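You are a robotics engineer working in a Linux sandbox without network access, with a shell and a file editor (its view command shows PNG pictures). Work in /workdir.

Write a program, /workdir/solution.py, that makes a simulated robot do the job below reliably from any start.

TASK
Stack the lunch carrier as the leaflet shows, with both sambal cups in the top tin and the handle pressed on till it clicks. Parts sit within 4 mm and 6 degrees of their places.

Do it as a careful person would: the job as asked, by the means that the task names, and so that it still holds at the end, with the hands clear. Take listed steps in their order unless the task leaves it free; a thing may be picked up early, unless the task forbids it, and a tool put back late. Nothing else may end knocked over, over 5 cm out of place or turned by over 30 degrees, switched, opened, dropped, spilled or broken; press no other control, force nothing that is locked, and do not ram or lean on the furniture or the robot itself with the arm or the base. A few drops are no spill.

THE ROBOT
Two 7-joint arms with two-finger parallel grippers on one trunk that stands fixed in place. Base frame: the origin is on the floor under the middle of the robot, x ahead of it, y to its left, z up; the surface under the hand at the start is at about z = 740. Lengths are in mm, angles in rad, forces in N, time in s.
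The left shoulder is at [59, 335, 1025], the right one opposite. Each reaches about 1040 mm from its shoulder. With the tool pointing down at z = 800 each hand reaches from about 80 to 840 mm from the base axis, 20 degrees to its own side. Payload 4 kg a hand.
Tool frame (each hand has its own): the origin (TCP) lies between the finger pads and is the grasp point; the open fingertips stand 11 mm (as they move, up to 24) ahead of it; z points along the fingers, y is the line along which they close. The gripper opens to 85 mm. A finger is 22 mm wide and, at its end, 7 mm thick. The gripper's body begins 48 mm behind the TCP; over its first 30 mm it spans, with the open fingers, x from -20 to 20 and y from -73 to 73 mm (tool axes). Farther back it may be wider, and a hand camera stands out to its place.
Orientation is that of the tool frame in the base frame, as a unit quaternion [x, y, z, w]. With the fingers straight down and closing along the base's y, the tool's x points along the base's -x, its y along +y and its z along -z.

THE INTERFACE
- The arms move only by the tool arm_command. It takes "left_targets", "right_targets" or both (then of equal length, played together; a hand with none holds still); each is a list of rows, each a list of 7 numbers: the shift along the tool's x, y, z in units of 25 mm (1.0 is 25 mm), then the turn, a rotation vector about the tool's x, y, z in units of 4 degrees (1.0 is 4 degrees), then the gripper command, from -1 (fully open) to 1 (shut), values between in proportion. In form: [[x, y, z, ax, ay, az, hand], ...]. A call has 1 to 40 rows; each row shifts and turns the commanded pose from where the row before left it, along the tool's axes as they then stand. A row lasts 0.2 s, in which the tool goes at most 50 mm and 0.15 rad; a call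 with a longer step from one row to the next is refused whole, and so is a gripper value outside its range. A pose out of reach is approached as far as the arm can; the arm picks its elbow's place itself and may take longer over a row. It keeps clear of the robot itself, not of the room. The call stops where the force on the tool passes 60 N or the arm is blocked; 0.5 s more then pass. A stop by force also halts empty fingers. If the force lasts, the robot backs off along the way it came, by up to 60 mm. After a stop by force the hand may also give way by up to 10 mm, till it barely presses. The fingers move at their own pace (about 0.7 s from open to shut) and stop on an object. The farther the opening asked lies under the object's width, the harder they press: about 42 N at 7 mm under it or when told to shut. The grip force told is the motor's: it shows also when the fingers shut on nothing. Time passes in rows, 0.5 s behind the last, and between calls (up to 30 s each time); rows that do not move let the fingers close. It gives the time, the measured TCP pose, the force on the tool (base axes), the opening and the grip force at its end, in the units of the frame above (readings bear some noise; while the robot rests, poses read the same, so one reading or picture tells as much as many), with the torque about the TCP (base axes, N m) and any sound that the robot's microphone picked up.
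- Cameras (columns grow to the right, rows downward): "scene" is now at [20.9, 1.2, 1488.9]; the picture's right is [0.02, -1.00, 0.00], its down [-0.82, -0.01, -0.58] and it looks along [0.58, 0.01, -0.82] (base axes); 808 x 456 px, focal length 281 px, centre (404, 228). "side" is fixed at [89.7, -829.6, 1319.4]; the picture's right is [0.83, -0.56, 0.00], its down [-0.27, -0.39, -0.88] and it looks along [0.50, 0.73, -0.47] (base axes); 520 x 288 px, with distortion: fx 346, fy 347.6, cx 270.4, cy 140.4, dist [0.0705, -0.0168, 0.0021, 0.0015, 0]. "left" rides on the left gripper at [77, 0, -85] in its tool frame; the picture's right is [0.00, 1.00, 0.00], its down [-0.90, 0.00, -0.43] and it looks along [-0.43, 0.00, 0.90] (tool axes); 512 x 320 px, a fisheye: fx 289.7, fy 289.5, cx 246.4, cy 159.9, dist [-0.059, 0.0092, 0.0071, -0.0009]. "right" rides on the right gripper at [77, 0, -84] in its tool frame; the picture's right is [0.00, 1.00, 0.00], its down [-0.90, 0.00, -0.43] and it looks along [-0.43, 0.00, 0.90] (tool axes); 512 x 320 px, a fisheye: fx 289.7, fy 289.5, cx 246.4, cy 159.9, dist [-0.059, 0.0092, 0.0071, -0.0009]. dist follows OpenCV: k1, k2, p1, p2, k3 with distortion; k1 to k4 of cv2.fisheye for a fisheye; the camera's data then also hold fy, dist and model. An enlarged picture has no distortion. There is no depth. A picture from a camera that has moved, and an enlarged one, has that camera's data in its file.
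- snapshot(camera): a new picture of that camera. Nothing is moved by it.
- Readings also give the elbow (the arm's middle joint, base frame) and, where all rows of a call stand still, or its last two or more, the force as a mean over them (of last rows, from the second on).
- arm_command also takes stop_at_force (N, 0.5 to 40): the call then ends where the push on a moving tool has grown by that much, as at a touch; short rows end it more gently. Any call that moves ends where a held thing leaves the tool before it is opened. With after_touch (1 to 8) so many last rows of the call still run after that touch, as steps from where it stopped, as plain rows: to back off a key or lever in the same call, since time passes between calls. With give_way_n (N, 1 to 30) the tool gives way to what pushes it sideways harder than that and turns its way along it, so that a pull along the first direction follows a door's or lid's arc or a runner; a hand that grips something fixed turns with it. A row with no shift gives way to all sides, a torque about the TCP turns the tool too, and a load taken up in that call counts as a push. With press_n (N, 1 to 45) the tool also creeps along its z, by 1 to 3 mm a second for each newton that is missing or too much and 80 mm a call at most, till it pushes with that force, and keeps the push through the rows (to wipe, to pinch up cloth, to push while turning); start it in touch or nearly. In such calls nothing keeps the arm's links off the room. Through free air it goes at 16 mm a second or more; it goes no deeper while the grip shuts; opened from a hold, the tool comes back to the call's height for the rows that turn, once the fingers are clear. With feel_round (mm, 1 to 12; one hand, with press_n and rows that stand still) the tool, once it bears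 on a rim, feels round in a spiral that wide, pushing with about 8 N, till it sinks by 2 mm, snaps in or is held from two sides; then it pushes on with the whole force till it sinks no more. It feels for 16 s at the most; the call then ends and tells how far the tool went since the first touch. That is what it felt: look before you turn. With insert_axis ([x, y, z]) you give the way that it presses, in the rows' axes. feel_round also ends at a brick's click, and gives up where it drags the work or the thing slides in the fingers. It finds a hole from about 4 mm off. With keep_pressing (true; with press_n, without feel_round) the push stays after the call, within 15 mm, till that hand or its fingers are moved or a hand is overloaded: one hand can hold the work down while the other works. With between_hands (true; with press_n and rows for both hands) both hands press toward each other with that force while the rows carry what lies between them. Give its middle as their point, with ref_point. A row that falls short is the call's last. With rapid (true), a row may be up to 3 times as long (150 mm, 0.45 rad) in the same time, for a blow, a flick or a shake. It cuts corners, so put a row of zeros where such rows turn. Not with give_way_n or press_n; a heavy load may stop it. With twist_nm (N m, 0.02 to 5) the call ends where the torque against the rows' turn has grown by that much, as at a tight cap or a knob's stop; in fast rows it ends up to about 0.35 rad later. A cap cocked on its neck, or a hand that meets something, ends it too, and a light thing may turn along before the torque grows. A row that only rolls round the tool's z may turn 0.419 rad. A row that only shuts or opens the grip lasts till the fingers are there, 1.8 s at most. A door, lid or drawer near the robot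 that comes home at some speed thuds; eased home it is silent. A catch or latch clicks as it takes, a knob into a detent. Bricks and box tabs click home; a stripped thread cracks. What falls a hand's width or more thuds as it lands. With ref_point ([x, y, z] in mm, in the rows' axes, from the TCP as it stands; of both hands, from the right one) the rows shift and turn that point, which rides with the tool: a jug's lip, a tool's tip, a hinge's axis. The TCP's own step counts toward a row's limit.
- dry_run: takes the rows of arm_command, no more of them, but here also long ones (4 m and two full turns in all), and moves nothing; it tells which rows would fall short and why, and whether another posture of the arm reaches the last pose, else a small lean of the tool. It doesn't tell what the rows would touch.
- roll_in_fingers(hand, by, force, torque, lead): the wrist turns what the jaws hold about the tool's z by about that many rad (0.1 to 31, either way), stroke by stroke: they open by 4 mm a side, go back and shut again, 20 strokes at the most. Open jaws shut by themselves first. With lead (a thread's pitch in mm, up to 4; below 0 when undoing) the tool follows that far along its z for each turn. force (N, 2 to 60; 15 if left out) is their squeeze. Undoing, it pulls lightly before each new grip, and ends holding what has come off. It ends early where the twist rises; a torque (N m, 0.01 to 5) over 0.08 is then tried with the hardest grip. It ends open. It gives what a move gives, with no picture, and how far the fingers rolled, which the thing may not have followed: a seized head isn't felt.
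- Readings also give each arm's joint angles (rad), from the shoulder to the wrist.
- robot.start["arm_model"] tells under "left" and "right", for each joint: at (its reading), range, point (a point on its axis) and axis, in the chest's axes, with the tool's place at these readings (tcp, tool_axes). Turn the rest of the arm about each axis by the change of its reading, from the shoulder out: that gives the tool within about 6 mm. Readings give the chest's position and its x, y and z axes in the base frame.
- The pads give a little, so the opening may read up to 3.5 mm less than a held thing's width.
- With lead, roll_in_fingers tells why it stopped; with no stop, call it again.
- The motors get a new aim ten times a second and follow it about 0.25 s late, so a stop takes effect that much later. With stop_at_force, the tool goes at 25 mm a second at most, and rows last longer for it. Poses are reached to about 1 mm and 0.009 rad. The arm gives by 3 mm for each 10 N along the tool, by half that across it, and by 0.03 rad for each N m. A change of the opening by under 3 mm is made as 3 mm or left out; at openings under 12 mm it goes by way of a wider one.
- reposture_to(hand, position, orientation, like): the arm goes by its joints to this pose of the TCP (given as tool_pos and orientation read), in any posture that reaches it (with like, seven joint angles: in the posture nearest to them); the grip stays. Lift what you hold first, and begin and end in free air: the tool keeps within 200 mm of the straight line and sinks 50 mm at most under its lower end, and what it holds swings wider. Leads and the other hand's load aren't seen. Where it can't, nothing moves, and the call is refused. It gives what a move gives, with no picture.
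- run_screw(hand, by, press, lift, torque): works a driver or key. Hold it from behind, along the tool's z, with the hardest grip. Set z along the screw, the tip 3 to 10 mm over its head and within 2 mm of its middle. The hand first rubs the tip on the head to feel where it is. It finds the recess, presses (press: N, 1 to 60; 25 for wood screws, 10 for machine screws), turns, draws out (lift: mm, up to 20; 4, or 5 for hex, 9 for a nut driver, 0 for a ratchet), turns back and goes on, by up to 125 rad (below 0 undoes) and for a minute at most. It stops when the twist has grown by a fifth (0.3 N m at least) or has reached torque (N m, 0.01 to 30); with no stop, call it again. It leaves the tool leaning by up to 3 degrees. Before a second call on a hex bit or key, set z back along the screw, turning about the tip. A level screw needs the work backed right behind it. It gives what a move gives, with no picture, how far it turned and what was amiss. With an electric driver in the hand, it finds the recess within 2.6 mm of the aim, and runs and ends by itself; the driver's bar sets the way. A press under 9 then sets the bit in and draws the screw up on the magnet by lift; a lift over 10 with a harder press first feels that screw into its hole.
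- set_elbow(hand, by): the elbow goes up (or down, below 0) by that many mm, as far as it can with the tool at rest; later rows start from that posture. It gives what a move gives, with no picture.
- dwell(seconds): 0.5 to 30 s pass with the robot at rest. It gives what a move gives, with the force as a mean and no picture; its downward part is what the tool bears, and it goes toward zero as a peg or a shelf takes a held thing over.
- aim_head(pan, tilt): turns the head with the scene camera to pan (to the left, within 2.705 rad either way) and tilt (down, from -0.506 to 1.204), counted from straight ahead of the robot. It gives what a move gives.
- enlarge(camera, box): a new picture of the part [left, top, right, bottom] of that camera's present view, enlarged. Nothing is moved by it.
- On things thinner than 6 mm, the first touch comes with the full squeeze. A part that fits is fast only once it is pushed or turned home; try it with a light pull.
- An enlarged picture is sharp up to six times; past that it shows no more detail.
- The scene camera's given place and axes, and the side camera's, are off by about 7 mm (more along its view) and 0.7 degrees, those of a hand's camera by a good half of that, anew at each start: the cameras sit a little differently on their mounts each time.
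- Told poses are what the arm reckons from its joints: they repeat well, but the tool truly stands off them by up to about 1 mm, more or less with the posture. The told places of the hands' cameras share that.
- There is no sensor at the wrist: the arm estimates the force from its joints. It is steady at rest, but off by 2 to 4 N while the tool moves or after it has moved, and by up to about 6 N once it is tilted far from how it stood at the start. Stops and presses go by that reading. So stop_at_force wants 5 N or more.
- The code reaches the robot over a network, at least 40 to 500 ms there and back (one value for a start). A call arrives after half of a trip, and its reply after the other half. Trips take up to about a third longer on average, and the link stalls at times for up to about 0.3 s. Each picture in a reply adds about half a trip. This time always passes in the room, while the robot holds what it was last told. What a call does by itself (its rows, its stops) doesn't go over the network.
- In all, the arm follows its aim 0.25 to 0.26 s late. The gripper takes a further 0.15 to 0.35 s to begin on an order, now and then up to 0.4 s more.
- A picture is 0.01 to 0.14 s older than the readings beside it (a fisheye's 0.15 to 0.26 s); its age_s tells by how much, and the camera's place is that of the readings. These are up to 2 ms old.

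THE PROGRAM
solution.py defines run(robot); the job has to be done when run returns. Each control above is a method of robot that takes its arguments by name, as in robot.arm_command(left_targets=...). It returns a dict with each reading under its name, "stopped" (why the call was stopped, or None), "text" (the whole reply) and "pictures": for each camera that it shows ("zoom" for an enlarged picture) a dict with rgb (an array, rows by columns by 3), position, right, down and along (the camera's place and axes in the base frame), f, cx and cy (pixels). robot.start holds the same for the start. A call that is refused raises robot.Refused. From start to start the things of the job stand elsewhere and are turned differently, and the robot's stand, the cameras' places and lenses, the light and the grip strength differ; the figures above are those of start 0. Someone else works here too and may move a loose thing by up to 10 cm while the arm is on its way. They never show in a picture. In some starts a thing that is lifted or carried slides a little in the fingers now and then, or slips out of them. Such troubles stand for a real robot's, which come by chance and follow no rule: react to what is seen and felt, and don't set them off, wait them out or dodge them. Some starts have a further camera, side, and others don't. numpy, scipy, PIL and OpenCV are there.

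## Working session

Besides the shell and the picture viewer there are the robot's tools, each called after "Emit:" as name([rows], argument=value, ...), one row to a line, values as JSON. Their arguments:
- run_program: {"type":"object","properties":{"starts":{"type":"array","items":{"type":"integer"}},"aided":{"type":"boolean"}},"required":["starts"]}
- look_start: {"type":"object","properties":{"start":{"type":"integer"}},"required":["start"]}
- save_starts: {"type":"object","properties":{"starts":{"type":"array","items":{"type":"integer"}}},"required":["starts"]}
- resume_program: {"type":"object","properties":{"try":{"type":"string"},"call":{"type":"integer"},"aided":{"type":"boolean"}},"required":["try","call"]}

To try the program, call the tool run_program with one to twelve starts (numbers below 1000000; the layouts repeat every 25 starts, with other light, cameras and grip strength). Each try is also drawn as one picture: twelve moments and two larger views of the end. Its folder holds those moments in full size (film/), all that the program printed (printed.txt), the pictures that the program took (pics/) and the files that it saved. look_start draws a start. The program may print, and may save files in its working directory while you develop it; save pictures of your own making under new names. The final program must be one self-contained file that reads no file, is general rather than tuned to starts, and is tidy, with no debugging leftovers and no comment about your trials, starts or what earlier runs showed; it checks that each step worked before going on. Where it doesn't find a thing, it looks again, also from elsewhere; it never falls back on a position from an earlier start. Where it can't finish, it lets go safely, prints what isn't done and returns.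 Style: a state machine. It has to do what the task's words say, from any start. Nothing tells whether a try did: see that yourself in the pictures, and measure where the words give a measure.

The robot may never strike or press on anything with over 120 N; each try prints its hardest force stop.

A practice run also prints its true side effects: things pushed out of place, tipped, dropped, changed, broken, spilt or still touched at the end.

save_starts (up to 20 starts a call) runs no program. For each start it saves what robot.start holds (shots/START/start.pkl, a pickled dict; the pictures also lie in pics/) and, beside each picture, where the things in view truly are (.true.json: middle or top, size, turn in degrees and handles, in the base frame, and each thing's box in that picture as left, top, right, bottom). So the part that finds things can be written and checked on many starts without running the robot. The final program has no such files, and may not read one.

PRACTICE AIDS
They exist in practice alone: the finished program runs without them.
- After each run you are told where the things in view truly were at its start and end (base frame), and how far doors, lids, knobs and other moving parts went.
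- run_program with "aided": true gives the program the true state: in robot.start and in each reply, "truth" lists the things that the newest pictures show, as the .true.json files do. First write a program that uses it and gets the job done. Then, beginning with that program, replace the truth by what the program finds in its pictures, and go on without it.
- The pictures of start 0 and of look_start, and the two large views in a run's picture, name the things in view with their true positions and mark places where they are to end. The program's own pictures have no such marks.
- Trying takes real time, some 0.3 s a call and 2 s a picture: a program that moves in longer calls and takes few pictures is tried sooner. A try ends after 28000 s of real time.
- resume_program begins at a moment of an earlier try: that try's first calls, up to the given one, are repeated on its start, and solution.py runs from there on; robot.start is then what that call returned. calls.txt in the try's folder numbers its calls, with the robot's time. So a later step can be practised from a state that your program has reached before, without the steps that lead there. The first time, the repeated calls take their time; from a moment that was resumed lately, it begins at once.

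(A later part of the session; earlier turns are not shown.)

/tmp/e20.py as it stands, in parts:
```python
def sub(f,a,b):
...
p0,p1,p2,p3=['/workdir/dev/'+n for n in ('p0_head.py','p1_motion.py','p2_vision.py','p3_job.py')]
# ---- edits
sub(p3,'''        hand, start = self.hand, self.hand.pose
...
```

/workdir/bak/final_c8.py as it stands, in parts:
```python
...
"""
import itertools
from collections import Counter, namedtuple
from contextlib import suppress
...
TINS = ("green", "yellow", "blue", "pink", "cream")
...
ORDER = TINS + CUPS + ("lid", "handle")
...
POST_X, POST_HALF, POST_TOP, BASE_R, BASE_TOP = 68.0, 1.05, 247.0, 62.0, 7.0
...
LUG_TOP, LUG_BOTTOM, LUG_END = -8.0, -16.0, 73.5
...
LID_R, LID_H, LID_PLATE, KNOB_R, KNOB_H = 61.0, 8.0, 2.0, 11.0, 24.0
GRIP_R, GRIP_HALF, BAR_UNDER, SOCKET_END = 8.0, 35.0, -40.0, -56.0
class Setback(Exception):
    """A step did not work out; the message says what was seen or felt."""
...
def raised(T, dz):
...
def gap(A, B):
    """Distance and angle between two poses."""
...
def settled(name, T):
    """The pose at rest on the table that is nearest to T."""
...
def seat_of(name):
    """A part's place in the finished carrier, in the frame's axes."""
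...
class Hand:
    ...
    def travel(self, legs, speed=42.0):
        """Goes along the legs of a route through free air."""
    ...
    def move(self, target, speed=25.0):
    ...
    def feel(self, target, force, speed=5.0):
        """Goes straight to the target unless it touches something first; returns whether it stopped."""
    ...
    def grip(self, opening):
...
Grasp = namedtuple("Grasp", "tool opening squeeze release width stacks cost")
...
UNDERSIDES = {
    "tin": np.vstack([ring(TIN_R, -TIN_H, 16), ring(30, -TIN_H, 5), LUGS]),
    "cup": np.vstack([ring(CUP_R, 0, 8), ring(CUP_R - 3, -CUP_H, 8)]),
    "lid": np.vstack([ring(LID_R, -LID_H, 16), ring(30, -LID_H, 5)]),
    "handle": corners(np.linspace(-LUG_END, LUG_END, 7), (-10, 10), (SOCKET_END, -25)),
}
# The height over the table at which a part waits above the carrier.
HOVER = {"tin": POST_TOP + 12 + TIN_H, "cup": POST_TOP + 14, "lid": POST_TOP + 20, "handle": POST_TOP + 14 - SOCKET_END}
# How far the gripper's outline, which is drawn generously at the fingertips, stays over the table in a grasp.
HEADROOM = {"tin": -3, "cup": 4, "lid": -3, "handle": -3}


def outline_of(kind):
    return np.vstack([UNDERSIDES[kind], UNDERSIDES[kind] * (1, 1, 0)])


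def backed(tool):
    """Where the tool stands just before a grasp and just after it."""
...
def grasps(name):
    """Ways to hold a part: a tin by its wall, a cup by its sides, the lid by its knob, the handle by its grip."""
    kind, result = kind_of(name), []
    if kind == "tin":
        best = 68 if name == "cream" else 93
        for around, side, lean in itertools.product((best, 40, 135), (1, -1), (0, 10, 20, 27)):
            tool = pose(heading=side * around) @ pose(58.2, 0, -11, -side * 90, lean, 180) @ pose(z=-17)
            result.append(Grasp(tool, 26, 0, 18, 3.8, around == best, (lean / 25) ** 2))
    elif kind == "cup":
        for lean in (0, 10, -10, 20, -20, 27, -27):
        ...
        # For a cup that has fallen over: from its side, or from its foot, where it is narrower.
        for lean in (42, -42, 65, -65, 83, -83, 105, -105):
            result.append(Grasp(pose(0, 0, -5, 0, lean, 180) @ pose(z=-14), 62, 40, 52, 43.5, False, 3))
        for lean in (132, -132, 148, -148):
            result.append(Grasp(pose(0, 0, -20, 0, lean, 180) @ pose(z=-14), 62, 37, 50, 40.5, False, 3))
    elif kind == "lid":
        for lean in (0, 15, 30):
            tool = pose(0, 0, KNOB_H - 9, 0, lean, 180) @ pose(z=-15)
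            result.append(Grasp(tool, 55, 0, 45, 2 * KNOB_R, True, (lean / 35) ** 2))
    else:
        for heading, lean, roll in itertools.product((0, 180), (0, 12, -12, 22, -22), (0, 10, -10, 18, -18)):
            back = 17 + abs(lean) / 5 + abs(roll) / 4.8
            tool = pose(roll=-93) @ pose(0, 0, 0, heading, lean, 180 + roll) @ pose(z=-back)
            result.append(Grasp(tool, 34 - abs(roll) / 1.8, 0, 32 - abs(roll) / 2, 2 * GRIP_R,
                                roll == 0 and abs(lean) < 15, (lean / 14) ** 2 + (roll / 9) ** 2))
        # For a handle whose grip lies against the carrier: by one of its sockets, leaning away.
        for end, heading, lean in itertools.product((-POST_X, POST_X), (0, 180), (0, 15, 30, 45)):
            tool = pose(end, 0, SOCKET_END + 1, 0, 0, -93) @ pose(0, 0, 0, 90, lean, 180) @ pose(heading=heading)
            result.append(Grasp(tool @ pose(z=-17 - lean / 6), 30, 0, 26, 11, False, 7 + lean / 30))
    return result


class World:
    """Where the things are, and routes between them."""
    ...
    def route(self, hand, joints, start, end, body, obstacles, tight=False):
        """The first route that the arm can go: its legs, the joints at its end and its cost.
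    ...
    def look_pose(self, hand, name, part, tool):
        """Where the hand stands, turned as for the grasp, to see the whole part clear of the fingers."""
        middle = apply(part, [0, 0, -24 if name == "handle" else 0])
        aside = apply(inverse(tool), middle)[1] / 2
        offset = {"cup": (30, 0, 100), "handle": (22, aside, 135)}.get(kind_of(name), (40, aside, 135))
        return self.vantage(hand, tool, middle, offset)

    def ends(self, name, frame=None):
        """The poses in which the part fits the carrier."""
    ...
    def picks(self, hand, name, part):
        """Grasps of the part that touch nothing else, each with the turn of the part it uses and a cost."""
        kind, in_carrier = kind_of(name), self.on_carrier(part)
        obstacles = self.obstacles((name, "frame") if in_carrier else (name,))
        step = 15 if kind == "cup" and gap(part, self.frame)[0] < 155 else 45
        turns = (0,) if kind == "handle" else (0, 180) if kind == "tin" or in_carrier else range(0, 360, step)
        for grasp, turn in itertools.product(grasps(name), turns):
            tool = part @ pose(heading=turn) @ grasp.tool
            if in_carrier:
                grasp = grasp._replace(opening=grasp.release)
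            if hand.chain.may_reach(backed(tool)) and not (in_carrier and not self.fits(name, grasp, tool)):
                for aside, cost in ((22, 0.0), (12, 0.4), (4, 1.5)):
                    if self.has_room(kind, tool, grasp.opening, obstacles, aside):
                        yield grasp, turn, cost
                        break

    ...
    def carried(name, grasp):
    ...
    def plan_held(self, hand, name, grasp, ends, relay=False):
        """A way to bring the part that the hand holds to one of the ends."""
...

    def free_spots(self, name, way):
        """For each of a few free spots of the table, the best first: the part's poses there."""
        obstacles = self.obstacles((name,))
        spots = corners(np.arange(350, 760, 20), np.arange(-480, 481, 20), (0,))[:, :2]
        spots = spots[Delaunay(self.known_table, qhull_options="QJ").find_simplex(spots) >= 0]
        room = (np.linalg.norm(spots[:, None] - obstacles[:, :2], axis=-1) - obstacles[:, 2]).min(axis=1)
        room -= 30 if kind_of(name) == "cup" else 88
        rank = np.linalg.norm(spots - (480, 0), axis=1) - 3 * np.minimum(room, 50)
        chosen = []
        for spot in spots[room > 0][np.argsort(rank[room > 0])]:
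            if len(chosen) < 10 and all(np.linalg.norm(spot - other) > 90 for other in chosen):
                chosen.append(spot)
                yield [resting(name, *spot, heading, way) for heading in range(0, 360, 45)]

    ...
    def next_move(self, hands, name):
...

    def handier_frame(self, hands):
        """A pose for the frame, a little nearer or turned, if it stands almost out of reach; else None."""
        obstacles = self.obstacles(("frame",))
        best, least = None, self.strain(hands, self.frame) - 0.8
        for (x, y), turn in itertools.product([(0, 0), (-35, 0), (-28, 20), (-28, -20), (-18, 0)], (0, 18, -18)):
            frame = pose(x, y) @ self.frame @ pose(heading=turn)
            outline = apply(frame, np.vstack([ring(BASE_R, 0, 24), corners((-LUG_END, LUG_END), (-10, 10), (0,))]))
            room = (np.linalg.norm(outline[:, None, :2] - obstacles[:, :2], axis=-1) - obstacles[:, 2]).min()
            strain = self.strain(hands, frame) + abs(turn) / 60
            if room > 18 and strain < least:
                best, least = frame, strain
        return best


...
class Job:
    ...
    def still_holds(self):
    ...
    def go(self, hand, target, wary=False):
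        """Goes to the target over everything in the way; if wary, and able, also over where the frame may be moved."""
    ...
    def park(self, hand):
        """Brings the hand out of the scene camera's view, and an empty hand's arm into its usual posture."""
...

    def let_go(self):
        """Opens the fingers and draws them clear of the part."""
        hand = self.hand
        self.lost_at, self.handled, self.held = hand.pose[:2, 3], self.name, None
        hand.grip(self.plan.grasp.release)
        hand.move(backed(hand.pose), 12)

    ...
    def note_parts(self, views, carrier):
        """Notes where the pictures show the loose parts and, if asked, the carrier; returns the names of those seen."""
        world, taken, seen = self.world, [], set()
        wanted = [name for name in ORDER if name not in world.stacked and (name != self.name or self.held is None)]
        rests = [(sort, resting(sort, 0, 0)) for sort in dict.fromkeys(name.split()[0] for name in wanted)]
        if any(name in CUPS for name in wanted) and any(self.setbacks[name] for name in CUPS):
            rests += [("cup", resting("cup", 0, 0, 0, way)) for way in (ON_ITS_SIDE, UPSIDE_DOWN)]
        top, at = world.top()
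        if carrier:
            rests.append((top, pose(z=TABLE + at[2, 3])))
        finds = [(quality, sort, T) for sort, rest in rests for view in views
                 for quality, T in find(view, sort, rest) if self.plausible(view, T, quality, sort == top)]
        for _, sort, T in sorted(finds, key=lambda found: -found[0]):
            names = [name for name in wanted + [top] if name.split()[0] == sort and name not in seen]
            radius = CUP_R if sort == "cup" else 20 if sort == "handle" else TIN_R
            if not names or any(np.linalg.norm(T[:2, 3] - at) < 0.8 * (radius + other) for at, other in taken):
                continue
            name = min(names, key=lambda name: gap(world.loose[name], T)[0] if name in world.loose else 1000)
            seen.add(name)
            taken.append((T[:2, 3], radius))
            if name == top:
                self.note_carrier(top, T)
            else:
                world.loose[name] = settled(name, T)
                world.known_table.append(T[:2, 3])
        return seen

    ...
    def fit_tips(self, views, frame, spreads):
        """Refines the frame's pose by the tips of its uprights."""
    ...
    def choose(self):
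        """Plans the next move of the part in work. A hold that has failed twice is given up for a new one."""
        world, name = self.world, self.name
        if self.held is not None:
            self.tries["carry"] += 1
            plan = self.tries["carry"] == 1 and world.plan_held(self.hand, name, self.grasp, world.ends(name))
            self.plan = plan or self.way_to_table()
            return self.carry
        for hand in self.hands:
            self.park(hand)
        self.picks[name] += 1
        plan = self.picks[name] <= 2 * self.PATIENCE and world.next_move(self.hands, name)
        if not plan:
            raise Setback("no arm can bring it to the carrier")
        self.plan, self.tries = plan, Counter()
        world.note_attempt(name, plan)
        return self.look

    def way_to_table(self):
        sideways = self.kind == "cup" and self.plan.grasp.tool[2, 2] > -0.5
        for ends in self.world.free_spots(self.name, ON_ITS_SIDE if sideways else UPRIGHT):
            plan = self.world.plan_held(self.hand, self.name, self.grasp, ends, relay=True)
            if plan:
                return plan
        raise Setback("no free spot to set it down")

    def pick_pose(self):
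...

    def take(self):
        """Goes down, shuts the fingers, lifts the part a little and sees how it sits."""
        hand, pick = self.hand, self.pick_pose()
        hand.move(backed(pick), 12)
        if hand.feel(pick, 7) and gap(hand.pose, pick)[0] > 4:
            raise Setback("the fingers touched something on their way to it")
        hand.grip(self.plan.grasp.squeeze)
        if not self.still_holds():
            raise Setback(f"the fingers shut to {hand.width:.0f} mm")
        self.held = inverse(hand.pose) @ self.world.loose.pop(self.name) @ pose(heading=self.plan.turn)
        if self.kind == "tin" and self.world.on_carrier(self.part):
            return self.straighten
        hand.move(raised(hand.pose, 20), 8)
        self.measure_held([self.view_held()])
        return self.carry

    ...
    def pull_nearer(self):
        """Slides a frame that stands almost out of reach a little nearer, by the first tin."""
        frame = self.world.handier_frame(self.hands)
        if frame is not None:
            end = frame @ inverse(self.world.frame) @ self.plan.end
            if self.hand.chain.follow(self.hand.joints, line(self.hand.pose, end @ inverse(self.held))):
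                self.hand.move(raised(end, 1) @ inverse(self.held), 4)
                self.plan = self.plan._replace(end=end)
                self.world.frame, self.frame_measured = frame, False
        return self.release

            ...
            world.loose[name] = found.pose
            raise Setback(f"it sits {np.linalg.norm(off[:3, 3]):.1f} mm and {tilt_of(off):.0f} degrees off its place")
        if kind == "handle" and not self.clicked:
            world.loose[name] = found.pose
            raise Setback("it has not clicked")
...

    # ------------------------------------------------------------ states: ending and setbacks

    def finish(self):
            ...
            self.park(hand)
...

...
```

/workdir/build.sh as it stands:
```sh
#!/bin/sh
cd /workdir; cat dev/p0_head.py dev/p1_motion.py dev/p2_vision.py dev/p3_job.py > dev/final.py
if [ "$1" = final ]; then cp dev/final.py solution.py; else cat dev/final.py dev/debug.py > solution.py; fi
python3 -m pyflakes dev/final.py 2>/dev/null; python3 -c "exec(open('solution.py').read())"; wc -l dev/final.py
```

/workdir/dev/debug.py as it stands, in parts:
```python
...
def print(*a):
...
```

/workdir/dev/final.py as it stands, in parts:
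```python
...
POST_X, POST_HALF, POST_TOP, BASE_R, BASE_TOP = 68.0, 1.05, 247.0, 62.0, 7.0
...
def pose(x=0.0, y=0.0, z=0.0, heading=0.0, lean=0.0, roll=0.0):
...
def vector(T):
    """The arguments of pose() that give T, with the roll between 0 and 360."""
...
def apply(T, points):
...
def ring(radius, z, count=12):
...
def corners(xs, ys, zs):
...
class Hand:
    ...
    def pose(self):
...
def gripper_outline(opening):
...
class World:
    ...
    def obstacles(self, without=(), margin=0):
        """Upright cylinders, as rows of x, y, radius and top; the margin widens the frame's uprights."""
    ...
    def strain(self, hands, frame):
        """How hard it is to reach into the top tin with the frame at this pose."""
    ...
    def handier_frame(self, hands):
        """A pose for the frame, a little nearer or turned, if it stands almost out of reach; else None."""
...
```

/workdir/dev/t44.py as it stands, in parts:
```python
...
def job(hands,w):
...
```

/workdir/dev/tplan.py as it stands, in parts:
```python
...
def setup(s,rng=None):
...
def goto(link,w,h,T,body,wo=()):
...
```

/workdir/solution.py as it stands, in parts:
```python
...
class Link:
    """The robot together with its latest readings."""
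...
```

```bash
cd /workdir && cat > dev/t46.py <<'E'
import sys
exec(open('dev/t44.py').read().split("if __name__=='__main__':\n  for s")[0])
N=0
for s in eval(sys.argv[1]):
    link,hands,w=setup(s)
    for h in hands: goto(link,w,h,h.home,gripper_outline(85)); h.home_joints=h.joints
    F0,loose=w.frame,dict(w.loose)
    for d,a in [(100,a) for a in range(15,360,30)]:
        w.frame=pose(d*np.cos(np.radians(a)),d*np.sin(np.radians(a)))@F0; w.loose=dict(loose); w.stacked={}
        o=w.obstacles(('frame',))
        outline = apply(w.frame, np.vstack([ring(BASE_R, 0, 24), corners((-70, 70), (-6, 6), (0,))]))
        room = (np.linalg.norm(outline[:, None, :2] - o[:, :2], axis=-1) - o[:, 2]).min()
        if room<3: continue
        v=vector(w.frame)[[0,1,3]].round(); st=w.strain(hands,w.frame)
        F=w.handier_frame(hands); st2=st if F is None else w.strain(hands,F)
        if st2>1.8: continue
        N+=1; b=job(hands,w)
        if b: print(f'{st2:5.2f} {st:5.2f}',s,d,a,v,f'room {room:.0f}',b,flush=True)
print(N)
E
(timeout 560 python3 dev/t46.py "range(0,25,2)" > /tmp/t46a.txt 2>&1 &) ; timeout 560 python3 dev/t46.py "range(1,25,2)" > /tmp/t46b.txt 2>&1; sleep 15; cat /tmp/t46a.txt /tmp/t46b.txt | sort -n
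```

```text
 0.25  0.25 22 100 75 [621. 169. 174.] room 22 ['cup 1']
 1.50  7.51 8 100 15 [ 702.   79. -119.] room 81 ['cup 1']
61
80
```

```bash
cd /workdir && cat > /tmp/e60.py <<'E'
exec(open('/tmp/e20.py').read().split('# ---- edits')[0])
sub(p0,'''import itertools
from collections''','''import copy
import itertools
from collections''')
sub(p1,'''    "handle": corners(np.linspace(-LUG_END, LUG_END, 7), (-10, 10), (SOCKET_END, -25)),
}''','''    "handle": corners(np.linspace(-LUG_END, LUG_END, 7), (-10, 10), (SOCKET_END, -25)),
    "frame": np.vstack([ring(BASE_R, 0, 24), ring(30, 0, 5), corners((-LUG_END, LUG_END), (-10, 10), (0,))]),
}''')
sub(p1,'''HEADROOM = {"tin": -3, "cup": 4, "lid": -3, "handle": -3}''','''HEADROOM = {"tin": -3, "cup": 4, "lid": -3, "handle": -3, "frame": 0}''')
sub(p1,'''    """Ways to hold a part: a tin by its wall, a cup by its sides, the lid by its knob, the handle by its grip."""''',
'''    """Ways to hold a tin (by its wall), a cup (its sides), the lid (knob), the frame (an upright) or the handle."""''')
sub(p1,'''            result.append(Grasp(tool, 55, 0, 45, 2 * KNOB_R, True, (lean / 35) ** 2))
''','''            result.append(Grasp(tool, 55, 0, 45, 2 * KNOB_R, True, (lean / 35) ** 2))
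    elif kind == "frame":
        for end, heading, lean in itertools.product((-POST_X, POST_X), (90, -90), (25, 0, -20, -40, -55)):
            tool = pose(end, 0, POST_TOP - 17, heading, lean, 180) @ pose(z=-13)
            result.append(Grasp(tool, 34, 0, 34, 3.2, True, (lean / 50) ** 2))
''')
sub(p1,'''        middle = apply(part, [0, 0, -24 if name == "handle" else 0])''','''        middle = apply(part, [0, 0, {"handle": -24, "frame": POST_TOP}.get(name, 0)])''')
sub(p1,'''        turns = (0,) if kind == "handle" else (0, 180) if kind == "tin" or in_carrier else range(0, 360, step)
''','''        step = 360 if kind in ("handle", "frame") else 180 if kind == "tin" or in_carrier else step
''')
sub(p1,'''itertools.product(grasps(name), turns):''','''itertools.product(grasps(name), range(0, 360, step)):''')
sub(p1,'''    def free_spots(self, name, way):
''','''    def on_table(self, spots):
        """Which of these spots lie between places where parts have stood."""
        return Delaunay(self.known_table, qhull_options="QJ").find_simplex(spots) >= 0

    def free_spots(self, name, way):
''')
sub(p1,'''        spots = spots[Delaunay(self.known_table, qhull_options="QJ").find_simplex(spots) >= 0]
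''','''        spots = spots[self.on_table(spots)]
''')
s=open(p1).read(); i=s.index('    def handier_frame')
open(p1,'w').write(s[:i]+'''    def room_round(self, frame):
        """How far the frame, at this pose, stands from the nearest other thing."""
        outline, obstacles = apply(frame, UNDERSIDES["frame"]), self.obstacles(("frame",))
        return (np.linalg.norm(outline[:, None, :2] - obstacles[:, :2], axis=-1) - obstacles[:, 2]).min()

    def handier_frame(self, hands):
        """The frame's pose, or one a little nearer or turned, if it stands almost out of reach."""
        best, least = self.frame, self.strain(hands, self.frame) - 0.8
        for (x, y), turn in itertools.product([(0, 0), (-35, 0), (-28, 20), (-28, -20), (-18, 0)], (0, 18, -18)):
            frame = pose(x, y) @ self.frame @ pose(heading=turn)
            strain = self.strain(hands, frame) + abs(turn) / 60
            if self.room_round(frame) > 18 and strain < least:
                best, least = frame, strain
        return best

    def can_fill(self, hands, frame):
        """Whether the arms could stack all the loose parts in the empty frame, if it stood at this pose."""
        future = copy.deepcopy(self)
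        future.frame = frame
        for name in ORDER:
            if name in future.loose and not future.next_move(hands, name):
                return False
            future.loose.pop(name, None)
            future.stacked[name] = seat_of(name)
            if name == TINS[0]:
                future.frame = future.handier_frame(hands)
                if future.strain(hands, future.frame) > MOST_STRAIN:
                    return False
        return True

    def plan_fetch(self, hands):
        """A plan that lifts the empty frame to a free place nearby, where the arms can fill it."""
        options, tried = [], []
        for x, y, turn in corners(range(-140, 141, 20), range(-140, 141, 20), (0, 25, -25)):
            frame, shift = pose(x, y) @ self.frame @ pose(heading=turn), np.hypot(x, y)
            room = self.room_round(frame)
            if shift <= 140 and room > 15 and self.on_table(frame[:2, 3]):
                options.append((self.strain(hands, frame) + shift / 60 + abs(turn) / 60 - min(room, 50) / 40, frame))
        for _, frame in sorted(options, key=lambda option: option[0]):
            if len(tried) < 6 and all(gap(frame, other)[0] > 35 for other in tried):
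                tried.append(frame)
                plan = self.plan(hands, "frame", self.frame, [frame], relay=True)
                if plan and self.can_fill(hands, frame):
                    return plan
        return None
''')
sub(p1,'''

def outline_of(kind):''','''# The strain, as World.strain gives it, beyond which the arms can't be counted on to reach into the top tin.
MOST_STRAIN = 1.8


def outline_of(kind):''')
sub(p3,'''        frame = self.world.handier_frame(self.hands)
        if frame is not None:
''','''        frame = self.world.handier_frame(self.hands)
        if frame is not self.world.frame:
''')
sub(p3,'''                world.loose[name] = settled(name, T)
                world.known_table.append(T[:2, 3])
''','''                world.loose[name] = settled(name, T)
            world.known_table.append(T[:2, 3])
''')
sub(p3,'''            plan = self.tries["carry"] == 1 and world.plan_held(self.hand, name, self.grasp, world.ends(name))
            self.plan = plan or self.way_to_table()
            return self.carry
        for hand in self.hands:
            self.park(hand)
''','''            plan = (self.tries["carry"] == 1 and not self.frame_is_amiss()
                    and world.plan_held(self.hand, name, self.grasp, world.ends(name)))
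            self.plan = plan or self.way_to_table()
            return self.carry
        for hand in self.hands:
            self.park(hand)
        if self.frame_is_amiss():
            self.picks["frame"] += 1
            if plan := world.plan_fetch(self.hands):
                self.plan = plan
                return self.take_frame
''')
sub(p3,'''    def way_to_table(self):
''','''    def frame_is_amiss(self):
        """Whether the frame is empty and should be moved, as it stands out of reach or in a part's way."""
        world = self.world
        empty = not world.stacked and not any(map(world.on_carrier, world.loose.values()))
        return empty and self.picks["frame"] < 4 and not world.can_fill(self.hands, world.frame)

    def way_to_table(self):
''')
sub(p3,'''    def take(self):
        """Goes down, shuts the fingers, lifts the part a little and sees how it sits."""
        hand, pick = self.hand, self.pick_pose()
        hand.move(backed(pick), 12)
        if hand.feel(pick, 7) and gap(hand.pose, pick)[0] > 4:
            raise Setback("the fingers touched something on their way to it")
        hand.grip(self.plan.grasp.squeeze)
        if not self.still_holds():
            raise Setback(f"the fingers shut to {hand.width:.0f} mm")
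''','''    def take(self):
        """Goes down, shuts the fingers, lifts the part a little and sees how it sits."""
        hand = self.hand
        self.shut_on(self.pick_pose())
''')
sub(p3,'''    def let_go(self):
''','''    def shut_on(self, pick):
        """Goes gently to the pose of a grasp and shuts the fingers."""
        hand = self.hand
        hand.move(backed(pick), 12)
        if hand.feel(pick, 7) and gap(hand.pose, pick)[0] > 4:
            raise Setback("the fingers touched something on their way to it")
        hand.grip(self.plan.grasp.squeeze)
        if not self.still_holds():
            raise Setback(f"the fingers shut to {hand.width:.0f} mm")

    def let_go(self):
''')
sub(p3,'''    # ------------------------------------------------------------ states: ending and setbacks
''','''    # ------------------------------------------------------------ states: moving the empty frame

    def take_frame(self):
        """Sees that the frame still stands as it was measured, and grips one of its uprights."""
        hand, world, grasp = self.hand, self.world, self.plan.grasp
        hand.opening, self.frame_measured = grasp.opening, False
        self.go(hand, world.look_pose(hand, "frame", world.frame, world.frame @ grasp.tool))
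        view = hand.view(apply(world.frame, corners((-POST_X, POST_X), (0,), (POST_TOP - 30, POST_TOP))))
        found = self.fit_tips([view], world.frame, (3, 3, 0, 0, 0, 0))
        if found.support < 0.5:
            raise Setback("the carrier is not where it was last seen")
        self.go(hand, backed(found.pose @ grasp.tool))
        self.shut_on(found.pose @ grasp.tool)
        return self.move_frame

    def move_frame(self):
        """Carries the frame low to its new place and sets it down; there it is measured anew."""
        hand, world, grasp, end = self.hand, self.world, self.plan.grasp, self.plan.end
        way = world.route(hand, hand.joints, hand.pose, raised(end, 15) @ grasp.tool, world.carried("frame", grasp),
                          world.obstacles(("frame",)), tight=True)
        if not way:
            raise Setback(f"no way for the {hand.side} arm with the frame")
        hand.travel(way[0], 12)
        hand.feel(raised(end, -2) @ grasp.tool, 6, 2.5)
        if not self.still_holds():
            raise Setback("the frame left the fingers")
        world.frame = self.anchor = end
        self.let_go()
        return self.survey

    # ------------------------------------------------------------ states: ending and setbacks
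''')
E
python3 /tmp/e60.py && ./build.sh && awk 'length>120{print FILENAME": "FNR}' dev/p*.py; cat dev/debug.py; cat dev/x6.py
cat > dev/t47.py <<'E'
import sys
exec(open('dev/tplan.py').read().split("if __name__")[0])
for s in eval(sys.argv[1]):
    link,hands,w=setup(s)
    for h in hands: goto(link,w,h,h.home,gripper_outline(85)); h.home_joints=h.joints
    F0=w.frame; kt=list(w.known_table)
    for d,a in [(0,0)]+[(100,a) for a in list(range(-75,76,25))+[-90,90]]:
        w.frame=pose(d*np.cos(np.radians(a)),d*np.sin(np.radians(a)))@F0; w.known_table=kt+[w.frame[:2,3]]
        room=w.room_round(w.frame)
        if room<0: continue
        t0=time.time()
        if w.can_fill(hands,w.frame):
            if d==0: print(s,'ok',f'{time.time()-t0:.0f}s',flush=True)
            continue
        t1=time.time(); p=w.plan_fetch(hands)
        o=None if not p else ((vector(p.end)-vector(w.frame))[[0,1,3]].round().tolist(), f'from start {gap(p.end,F0)[0]:.0f}', p.hand.side, vector(p.grasp.tool)[[0,3,4]].round().tolist(), round(p.cost,1), f'room {w.room_round(p.end):.0f}')
        print(s,d,a,vector(w.frame)[[0,1,3]].round(),f'room {room:.0f}',o,f'{t1-t0:.0f}s {time.time()-t1:.0f}s',flush=True)
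E
(timeout 560 python3 dev/t47.py "range(0,25,2)" > /tmp/t47a.txt 2>&1 &) ; timeout 560 python3 dev/t47.py "range(1,25,2)" > /tmp/t47b.txt 2>&1; sleep 15; cat /tmp/t47a.txt /tmp/t47b.txt
```

```text
1975 dev/final.py


# ---- DEV ONLY: logging
import pickle as _pk, time as _tm, traceback as _tb
np.set_printoptions(suppress=True, linewidth=200)
_L = dict(calls=[], fits=0, notes=[])
_print=print
def print(*a):
    t=str(a[0])
    if t[:1] not in ' [-' and len(a)==1: _L['notes'].append(t[-110:])
    _print(*a)
def _tp(t):
    n=t['name']; x,y,z=t['centre']
    if 'handle' in n:
        if t['tilt']>45: T=resting('handle',x,y,t['yaw']); T[2,3]=z-1.2
        else: T=pose(x,y,z+24,t['yaw'])
        T[:2,3]+=24*T[:2,2]
        return 'handle',T
    k=[k for k in TINS+('cup','lid','frame') if k in n]
    if not k: return None,None
    n=k[0]; T=resting(n,x,y,t['yaw']); T[2,3]+=z-TABLE-{'frame':123.5,'cup':13.5,'lid':16}.get(n,23)
    return kind_of(n),T
_call=Link.call
def _c(self,control,**a):
    r=_call(self,control,**a)
    _L['calls'].append((control,a,{k:({c:{q:w for q,w in p.items() if q!='rgb'} for c,p in v.items()} if k=='pictures' else v) for k,v in r.items()}))
    if r.get('truth'): _L['truth']=r['truth']
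    if r.get('heard'): print('      heard',r['heard'])
    if r.get('stopped') and 'as much as was asked' not in r['stopped']: print('      STOPPED',r['stopped'])
    return r
Link.call=_c
_fit=fit
def fit(views,kind,T,spread,*a,**k):
    f=_fit(views,kind,T,spread,*a,**k)
    if not _L.get('quiet') and kind=='cup':
        c=[t for t in _L.get('truth',[]) if 'cup' in t['name']]; m=apply(f.pose,[0,0,-13.5]); e=''
        if c: t=min(c,key=lambda t:np.linalg.norm(t['centre']-m)); e=f" err {(m-t['centre']).round(1)} tilt {tilt_of(f.pose):.0f}/{t['tilt']}"
        print(f"      fit#{len(_L['calls'])} {kind} s{max(spread[:2])} sup {f.support:.2f} d {wrap(vector(inverse(T)@f.pose)).round(1)}{e}")
    elif not _L.get('quiet'):
        c=[P for n,P in map(_tp,_L.get('truth',[])) if n==kind]; e=''
        if c:
            P=min(c,key=lambda P:gap(P,f.pose)[0]); e=f" err {(f.pose[:3,3]-P[:3,3]).round(1)} {wrap(heading_of(f.pose)-heading_of(P),180)*(kind in('tin','frame','handle')):.1f}"
        print(f"      fit#{len(_L['calls'])} {kind} s{spread[0]} sup {f.support:.2f} d {wrap(vector(inverse(T)@f.pose)).round(1)}{e}")
    return f
_np=Job.note_parts
def _n(self,views,carrier):
    _L['quiet']=1; s=_np(self,views,carrier); _L['quiet']=0
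    print('      seen',len(s),'of',len(self.world.loose)+1,'missing',set(self.world.loose)-s); return s
Job.note_parts=_n
def _wrap(n):
    f=getattr(Job,n)
    def g(self):
        print(f"[{self.link.state['time']:.0f}s #{len(_L['calls'])}] {self.name} {n}")
        r=f(self)
        if n=='choose': p=self.plan; print('      plan',p.hand.side,'relay' if p.relay else '',round(p.cost,1),'lean',vector(p.grasp.tool)[4].round(),'end',vector(p.end).round(1)[:4])
        if n=='calibrate': print('      corr',[wrap(vector(h.correction)).round(2) for h in self.hands])
        if n=='measure': print('      scene',wrap(vector(self.scene_correction)).round(2))
        if n in('align','thread','seat','press') and self.held is not None: print('      off',wrap(vector(inverse(self.plan.end)@self.part)).round(1),'F',self.hand.reading('contact_force'),'w',self.hand.width)
        return r
    g.__name__=n; setattr(Job,n,g)
for _n_ in 'survey sweep calibrate measure choose look take straighten carry set_down align thread seat pull_nearer press release inspect finish recover give_up'.split(): _wrap(_n_)
def run(robot):
    try: Job(robot).run()
    except Exception: print(_tb.format_exc())
    finally: _pk.dump((robot.start,_L['calls']),open('calls.pkl','wb')); print('-'*1900); print('t',round(_L['calls'][-1][2].get('time',0)),'calls',len(_L['calls'])); _print('\n'.join(_L['notes'][-8:]))


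# ---- EXPERIMENT: resume with the handle beside the carrier (aided)
def _begin(self):
    self.link.call("aim_head", pan=0, tilt=0.9)
    tr=self.link.call("snapshot",camera="scene")["truth"]
    C={'left':[1.8, 2.31, -3.74, -0.15, -0.26, 0.31],'right':[-4.67, 3.57, 5.8, -0.03, -0.18, 0.09]}
    for h in self.hands: h.correction,h.calibrated=pose(*C[h.side]),True
    w=self.world
    w.frame=self.anchor=[_tp(t)[1] for t in tr if 'frame' in t['name']][0]; self.frame_measured=True
    for n in ORDER[:-1]: w.stacked[n]=seat_of(n)
    w.known_table=[np.array(p,float) for p in [(663,-132),(543,521),(440,-46),(707,315),(470,193),(561,-383),(732,-400),(484,-203),(839,506)]]
    w.leaflet=set([(892.0, 117.2, 30.0, 788.4), (1015.0, 279.4, 30.0, 1010.0), (950.0, 74.4, 30.0, 927.0), (940.0, 288.8, 30.0, 850.0), (887.0, 50.0, 30.0, 788.4), (892.0, 120.0, 30.0, 788.4), (955.0, 120.0, 30.0, 927.0), (950.0, 50.0, 30.0, 927.0), (920.0, 120.0, 30.0, 850.0), (955.0, 109.4, 30.0, 927.0), (925.0, 148.8, 30.0, 850.0), (960.0, 179.4, 30.0, 927.0), (915.0, -55.0, 30.0, 850.0), (990.0, -55.0, 30.0, 1010.0), (915.0, 78.8, 30.0, 850.0), (915.0, -20.0, 30.0, 850.0), (1000.0, 139.4, 30.0, 1010.0), (990.0, -20.0, 30.0, 1010.0), (887.0, 82.2, 30.0, 788.4), (925.0, 183.8, 30.0, 850.0), (990.0, 15.0, 30.0, 1010.0), (1000.0, 174.4, 30.0, 1010.0), (887.0, 15.0, 30.0, 788.4), (975.0, 284.4, 30.0, 927.0), (950.0, 15.0, 30.0, 927.0), (915.0, 15.0, 30.0, 850.0), (902.0, 222.2, 30.0, 788.4), (897.0, 152.2, 30.0, 788.4), (897.0, 187.2, 30.0, 788.4), (1010.0, 244.4, 30.0, 1010.0), (935.0, 253.8, 30.0, 850.0), (907.0, 257.2, 30.0, 788.4), (990.0, 69.4, 30.0, 1010.0), (915.0, 50.0, 30.0, 850.0), (912.0, 292.2, 30.0, 788.4), (990.0, 50.0, 30.0, 1010.0), (920.0, 113.8, 30.0, 850.0), (965.0, 214.4, 30.0, 927.0), (960.0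, 144.4, 30.0, 927.0), (970.0, 249.4, 30.0, 927.0), (950.0, -55.0, 30.0, 927.0), (887.0, -55.0, 30.0, 788.4), (950.0, -20.0, 30.0, 927.0), (995.0, 104.4, 30.0, 1010.0), (887.0, -20.0, 30.0, 788.4), (1005.0, 209.4, 30.0, 1010.0), (995.0, 120.0, 30.0, 1010.0), (930.0, 218.8, 30.0, 850.0)])
    self.swept=True; self.handled=self.name
    return self.survey
Job.begin=_begin
_li=Link.__init__
def _li2(self,robot):
    _li(self,robot)
    self.state['pictures']={s:robot.snapshot(camera=s)['pictures'][s] for s in('left','right')}
Link.__init__=_li2
0 ok 2s
2 ok 3s
4 ok 2s
6 ok 3s
8 ok 2s
8 100 -25 [ 696.   11. -119.] room 13 ([-100.0, 40.0, 0.0], 'from start 10', 'left', [68.0, 90.0, -20.0], np.float64(0.2), 'room 80') 0s 5s
8 100 0 [ 705.   53. -119.] room 55 ([-80.0, 20.0, 0.0], 'from start 28', 'left', [68.0, 90.0, -20.0], np.float64(0.2), 'room 66') 0s 5s
10 ok 2s
10 100 -50 [ 768. -131.   98.] room 26 ([-120.0, 60.0, 0.0], 'from start 58', 'right', [-68.0, -90.0, -20.0], np.float64(0.4), 'room 21') 5s 4s
10 100 -25 [795. -96.  98.] room 26 ([-120.0, 40.0, -25.0], 'from start 29', 'right', [-68.0, -90.0, -40.0], np.float64(0.7), 'room 34') 5s 3s
10 100 0 [804. -54.  98.] room 17 ([-140.0, 0.0, 0.0], 'from start 40', 'right', [-68.0, -90.0, -40.0], np.float64(0.7), 'room 38') 6s 4s
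10 100 25 [795. -12.  98.] room 24 ([-120.0, -40.0, -25.0], 'from start 29', 'right', [-68.0, -90.0, -40.0], np.float64(0.7), 'room 30') 6s 3s
12 ok 2s
14 ok 2s
14 100 -50 [ 763. -167.   -2.] room 14 ([-20.0, 40.0, 0.0], 'from start 57', 'right', [-68.0, 90.0, -40.0], np.float64(0.8), 'room 26') 0s 4s
14 100 -25 [ 790. -132.   -2.] room 12 ([-60.0, 40.0, 0.0], 'from start 31', 'right', [-68.0, 90.0, -40.0], np.float64(1.1), 'room 49') 0s 4s
14 100 0 [799. -90.  -2.] room 33 ([-100.0, 20.0, 0.0], 'from start 20', 'right', [-68.0, 90.0, -40.0], np.float64(1.3), 'room 62') 0s 10s
14 100 25 [790. -48.  -2.] room 54 ([-80.0, -20.0, 0.0], 'from start 25', 'right', [-68.0, 90.0, -40.0], np.float64(1.2), 'room 66') 0s 4s
14 100 50 [763. -13.  -2.] room 81 ([-60.0, -40.0, 0.0], 'from start 37', 'right', [-68.0, 90.0, -40.0], np.float64(0.8), 'room 79') 0s 5s
14 100 75 [725.   7.  -2.] room 95 ([-40.0, 20.0, 0.0], 'from start 117', 'left', [-68.0, -90.0, -20.0], np.float64(0.6), 'room 77') 0s 5s
16 ok 2s
16 100 -50 [ 751.   -1. -112.] room 13 ([-120.0, 60.0, 0.0], 'from start 58', 'left', [-68.0, 90.0, -40.0], np.float64(0.7), 'room 62') 0s 2s
16 100 -25 [ 778.   34. -112.] room 9 ([-120.0, 60.0, 0.0], 'from start 34', 'left', [-68.0, 90.0, -40.0], np.float64(0.7), 'room 91') 0s 2s
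16 100 25 [ 778.  118. -112.] room 9 ([-120.0, 40.0, 0.0], 'from start 87', 'left', [68.0, 90.0, -20.0], np.float64(0.6), 'room 87') 4s 3s
1 ok 2s
1 100 -25 [762. -77. -84.] room 26 ([-100.0, 0.0, 0.0], 'from start 43', 'right', [68.0, 90.0, -20.0], np.float64(0.5), 'room 55') 3s 4s
1 100 0 [771. -35. -84.] room 20 ([-120.0, -40.0, 0.0], 'from start 45', 'right', [-68.0, 90.0, -40.0], np.float64(0.7), 'room 52') 4s 4s
1 100 -90 [ 671. -135.  -84.] room 17 ([-20.0, 40.0, 0.0], 'from start 63', 'right', [-68.0, 90.0, -20.0], np.float64(0.2), 'room 35') 2s 7s
3 ok 2s
5 ok 2s
7 ok 2s
9 ok 2s
11 ok 2s
11 100 25 [ 711.   20. -114.] room 44 ([-40.0, -20.0, 0.0], 'from start 55', 'left', [-68.0, 90.0, -20.0], np.float64(0.3), 'room 51') 0s 5s
13 ok 2s
13 100 0 [735. -85. 163.] room 5 ([-40.0, -20.0, 0.0], 'from start 63', 'right', [68.0, -90.0, -20.0], np.float64(0.2), 'room 47') 0s 5s
15 ok 3s
15 100 0 [755.   0.   8.] room 19 ([-60.0, -20.0, 0.0], 'from start 45', 'left', [-68.0, -90.0, -40.0], np.float64(0.7), 'room 68') 0s 7s
17 ok 13s
19 ok 4s
19 100 -75 [ 736.    7. -117.] room 19 ([-120.0, 60.0, 0.0], 'from start 101', 'right', [68.0, -90.0, 25.0], np.float64(0.6), 'room 71') 1s 8s
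21 ok 1s
23 ok 2s
```

```bash
cd /workdir && sed -i "s/inspect finish recover give_up'/inspect finish recover give_up take_frame move_frame'/" dev/debug.py && ./build.sh
```

```text
1975 dev/final.py
```

Emit:
run_program(starts=[1035])

```text
start 1035: the program ran to its end; ended at 648 s after 300 calls; force stops 0; side effects: none; picture: runs/033_start1035/film.png
truly, at the start (base frame, mm): lunch carrier frame middle [704.0, -54.0, 863.0], turned 98.0 degrees; green lunch tin middle [655.0, -226.0, 763.0], turned 175.0 degrees; yellow lunch tin middle [547.0, 360.0, 763.0], turned 95.0 degrees; blue lunch tin middle [474.0, -211.0, 763.0], turned 107.0 degrees; pink lunch tin middle [706.0, 108.0, 763.0], turned -177.0 degrees; cream lunch tin middle [516.0, 178.0, 763.0], turned -100.0 degrees; sambal cup middle [762.0, -486.0, 753.0], turned 130.0 degrees; sambal cup middle [659.0, -440.0, 753.0], turned 119.0 degrees; lunch carrier lid middle [485.0, -408.0, 756.0], turned 104.0 degrees; lunch carrier handle middle [690.0, 319.0, 749.0], turned 91.0 degrees
truly, at the end (base frame, mm): lunch carrier frame middle [670.0, -55.0, 863.0], turned 80.0 degrees; green lunch tin middle [669.0, -54.0, 767.0], turned 80.0 degrees; yellow lunch tin middle [670.0, -55.0, 809.0], turned 80.0 degrees; blue lunch tin middle [670.0, -55.0, 851.0], turned 80.0 degrees; pink lunch tin middle [670.0, -54.0, 893.0], turned 80.0 degrees; cream lunch tin middle [670.0, -55.0, 935.0], turned -100.0 degrees; sambal cup middle [675.0, -26.0, 932.0], turned -147.0 degrees; sambal cup middle [664.0, -84.0, 932.0], turned 108.0 degrees; lunch carrier lid middle [668.0, -54.0, 968.0], turned -25.0 degrees; lunch carrier handle middle [670.0, -55.0, 1003.0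], turned 81.0 degrees
ndle s18.0 sup 0.81 d [-0.2  0.   0.4 -0.1 -0.  -0.3]
      off [ 0.1  0.1  9.3 -0.1 -0.1 -0.2] F [-2.9 -0.9  1.1] w 15.5
[625s #291] handle seat
      off [ 0.1 -0.8  0.6  0.3  0.1 -0.5] F [-2.5 -0.4  7.5] w 15.5
[628s #292] handle press
      heard snap
      off [ 0.4 -0.6 -0.4  0.4  0.  -0.5] F [-1.5 -0.6  5.8] w 15.5
[637s #296] handle release
[641s #298] handle inspect
      fit#299 handle s3 sup 0.82 d [ 0.3 -1.1 -0.1  0.5  0.2 -0.8]
[641s #299] None finish
The lunch carrier is stacked and its handle has clicked.
---------------------------------------------------------------------------------------------------------------------------------------------------------------------------------------------------------------------------------------------------------------------------------------------------------------------------------------------------------------------------------------------------------------------------------------------------------------------------------------------------------------------------------------------------------------------------------------------------------------------------------------------------------------------------------------------------------------------------------------------------------------------------------------------------------------------------------------------------------------------------------------------------------------------------------------------------------------------------------------------------------------------------------------------------------------------------------------------------------------------------------------------------------------------------------------------------------------------------------------------------------------------------------------------------------------------------------------------------------------------------------------------------------------------------------------------------------------------------------------------------------------------------------------------------------------------------------------------------------------------------------------------------------------------------------------------------------------------------------------------------------------------------------------------------------------------------------------------------------------------------------------------------------------------------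-------------------------------------------------
t 648 calls 300
The lunch carrier is stacked and its handle has clicked.
```

```bash
cd /workdir && head -70 runs/033_start1035/printed.txt | cut -c1-170; grep -n "take_frame\|move_frame\|pull_nearer" runs/033_start1035/printed.txt
```

```text
[1s #1] green survey
      seen 10 of 10 missing set()
[9s #6] green calibrate
      fit#8 tin s36 sup 0.92 d [ 8.3  5.4  5.7 -0.4  0.3  0.9]
      fit#8 tin s2 sup 0.91 d [-0.  -0.  -0.   0.  -0.1  0. ]
      fit#10 tin s20 sup 0.90 d [-0.5  0.3  5.7 -0.  -0.2  0.1]
      fit#10 tin s2 sup 0.91 d [ 0.1 -0.1 -0.1  0.   0.3  0.5]
      fit#12 tin s20 sup 0.97 d [ 0.2 -0.3  5.9  0.  -0.4  0. ]
      fit#12 tin s2 sup 0.95 d [ 0.  -0.1 -0.   0.   0.   0.2]
      corr [array([ 0.47, -2.24,  5.16, -0.06, -0.12,  0.07]), array([0., 0., 0., 0., 0., 0.])]
[30s #12] green calibrate
      fit#15 tin s36 sup 1.00 d [13.9  6.5 -0.5 -0.4 -0.   0.6]
      fit#15 tin s2 sup 1.00 d [ 0.1 -0.2 -0.1  0.   0.2  0.9]
      fit#17 tin s20 sup 0.95 d [-2.7 -1.6 -1.1  0.  -0.2  0.6]
      fit#17 tin s2 sup 0.95 d [ 0.  -0.1 -0.1  0.   0.   0.5]
      fit#19 tin s20 sup 1.00 d [-2.1  3.6 -1.2 -0.1 -0.   0.4]
      fit#19 tin s2 sup 1.00 d [ 0.   0.   0.1  0.   0.1 -0.1]
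      corr [array([ 0.47, -2.24,  5.16, -0.06, -0.12,  0.07]), array([-1.84,  2.7 ,  0.2 ,  0.13,  0.22,  0.01])]
[51s #19] green measure
      fit#23 frame s5 sup 0.49 d [ 4.7  7.4 -1.7 -2.7  0.   0. ]
      fit#23 frame s8 sup 0.75 d [ 3.1  6.6 -0.4  3.4  0.   0. ]
      fit#23 frame s1.2 sup 0.77 d [ 0.2 -0.  -0.6 -0.1  0.   0. ]
      fit#23 frame s3 sup 0.77 d [ 0.3 -0.  -0.7 -0.1  0.   0. ]
      fit#23 frame s20 sup 0.75 d [ 8.1 13.9 -0.4  0.8  0.   0. ]
      fit#23 frame s8 sup 0.75 d [ 0.   0.  -0.4 -0.   0.   0. ]
      fit#23 frame s1.2 sup 0.77 d [ 0.2 -0.  -0.6 -0.1  0.   0. ]
      fit#23 frame s3 sup 0.77 d [ 0.3 -0.  -0.7 -0.1  0.   0. ]
      scene [-1.6   0.63 -1.38  0.42 -0.34 -0.48]
[64s #23] green survey
      seen 10 of 10 missing set()
[70s #26] green choose
      plan right  2.2 lean 10.0 end [703.5 -53.9 790.  -81.8]
[70s #26] green look
      fit#28 tin s14.0 sup 0.99 d [ 0.1 -0.3 -0.4 -0.2  0.   0. ]
      fit#30 tin s4.0 sup 0.97 d [-0.2  0.3 -0.5 -0.1  0.   0. ]
[84s #30] green take
      fit#35 tin s2 sup 0.98 d [-0.  -0.  -1.   0.  -0.2  0.1]
[91s #35] green carry
[97s #36] green align
      fit#38 tin s2 sup 0.93 d [-0.8  1.1 -0.1 -0.1 -0.1  0.2]
      fit#38 frame s4 sup 0.89 d [-0.6 -1.8  0.9  0.   0.   0. ]
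      fit#38 frame s3 sup 1.00 d [ 1.1 -0.4  0.   0.   0.   0. ]
      off [  -0.1    0.7 -105.     0.1    0.1   -0.1] F [ 0.8 -2.  -2.7] w 4.0
[99s #40] green thread
      fit#44 tin s2 sup 0.93 d [ 1.2 -0.2 -2.   2.5  1.8  0. ]
      off [  -0.2   -0.3 -104.8   -0.2   -0.1    0.2] F [ 1.2 -0.5 -2.7] w 3.7
[112s #48] green align
      fit#50 tin s2 sup 0.96 d [-0.6  0.3 -0.1  0.   0.   0. ]
      fit#50 frame s4 sup 0.86 d [-1.4  1.5  1.2  0.   0.   0. ]
      fit#50 frame s3 sup 0.99 d [ 0.3 -2.3  0.   0.   0.   0. ]
      off [  -0.3    0.5 -105.     0.3   -0.2   -0.1] F [-0.3 -0.2 -3.2] w 3.7
[113s #51] green thread
      fit#56 tin s2 sup 0.93 d [ 0.4 -0.1  0.2 -0.  -0.  -0.2]
      off [  -0.1    0.2 -153.9   -0.1   -0.2   -0. ] F [ 0.  -0.8 -2. ] w 3.7
[121s #56] green seat
      off [-0.1  0.1 -1.5 -0.2 -0.1  0. ] F [ 0.7 -1.3 -0.4] w 3.1
[134s #60] green pull_nearer
[139s #61] green release
[142s #63] green inspect
      fit#66 tin s5 sup 0.97 d [-1.2  2.3  0.6  0.6  0.   0. ]
      fit#66 frame s1.2 sup 0.73 d [-0.8 -1.1  1.3 -0.3  0.   0. ]
      fit#66 frame s3 sup 0.98 d [-1.6 -2.2 -1.2 -0.   0.   0. ]
      fit#66 tin s3 sup 0.98 d [1.6 2.2 0.7 0.  0.  0. ]
[153s #66] yellow survey
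      seen 9 of 9 missing set()
[157s #69] yellow choose
      plan left  1.6 lean 20.0 end [671.  -56.8 832.   80.8]
[157s #69] yellow look
      fit#71 tin s14.0 sup 0.81 d [ 0.3 -0.2 -0.3 -0.1  0.   0. ]
      fit#73 tin s4.0 sup 0.91 d [-0.8 -0.6 -0.4  0.1  0.   0. ]
57:[134s #60] green pull_nearer
```

View /workdir/runs/033_start1035/film.png

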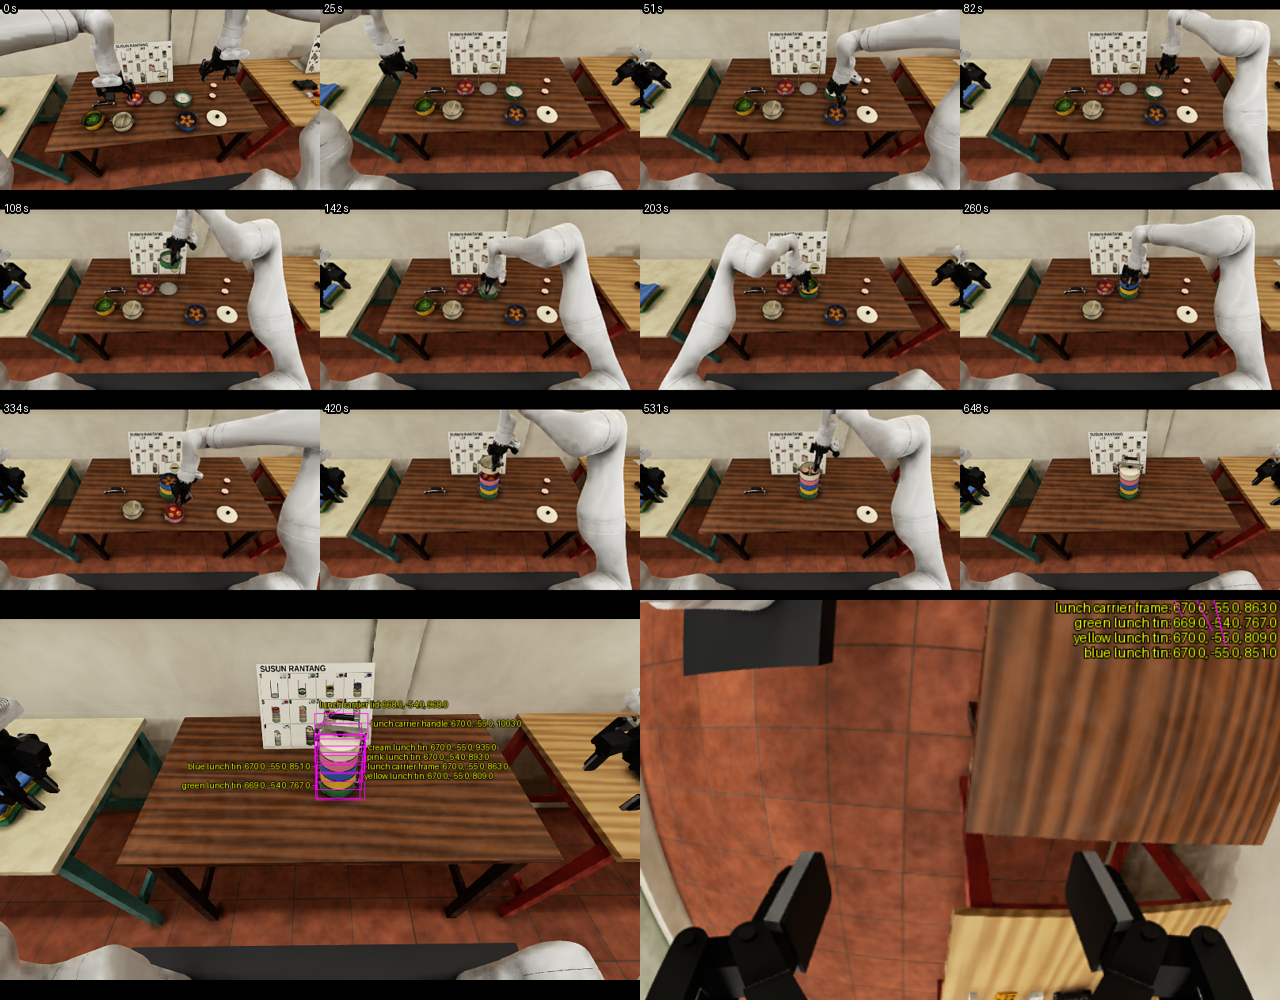

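```bash
cd /workdir && cat > dev/x7.py <<'E'


# ---- EXPERIMENT: resume shim
_li=Link.__init__
def _li2(self,robot):
    _li(self,robot)
    self.state['pictures']={s:robot.snapshot(camera=s)['pictures'][s] for s in('left','right')}
Link.__init__=_li2
E
./build.sh && cat dev/x7.py >> solution.py
```

```text
1975 dev/final.py
```

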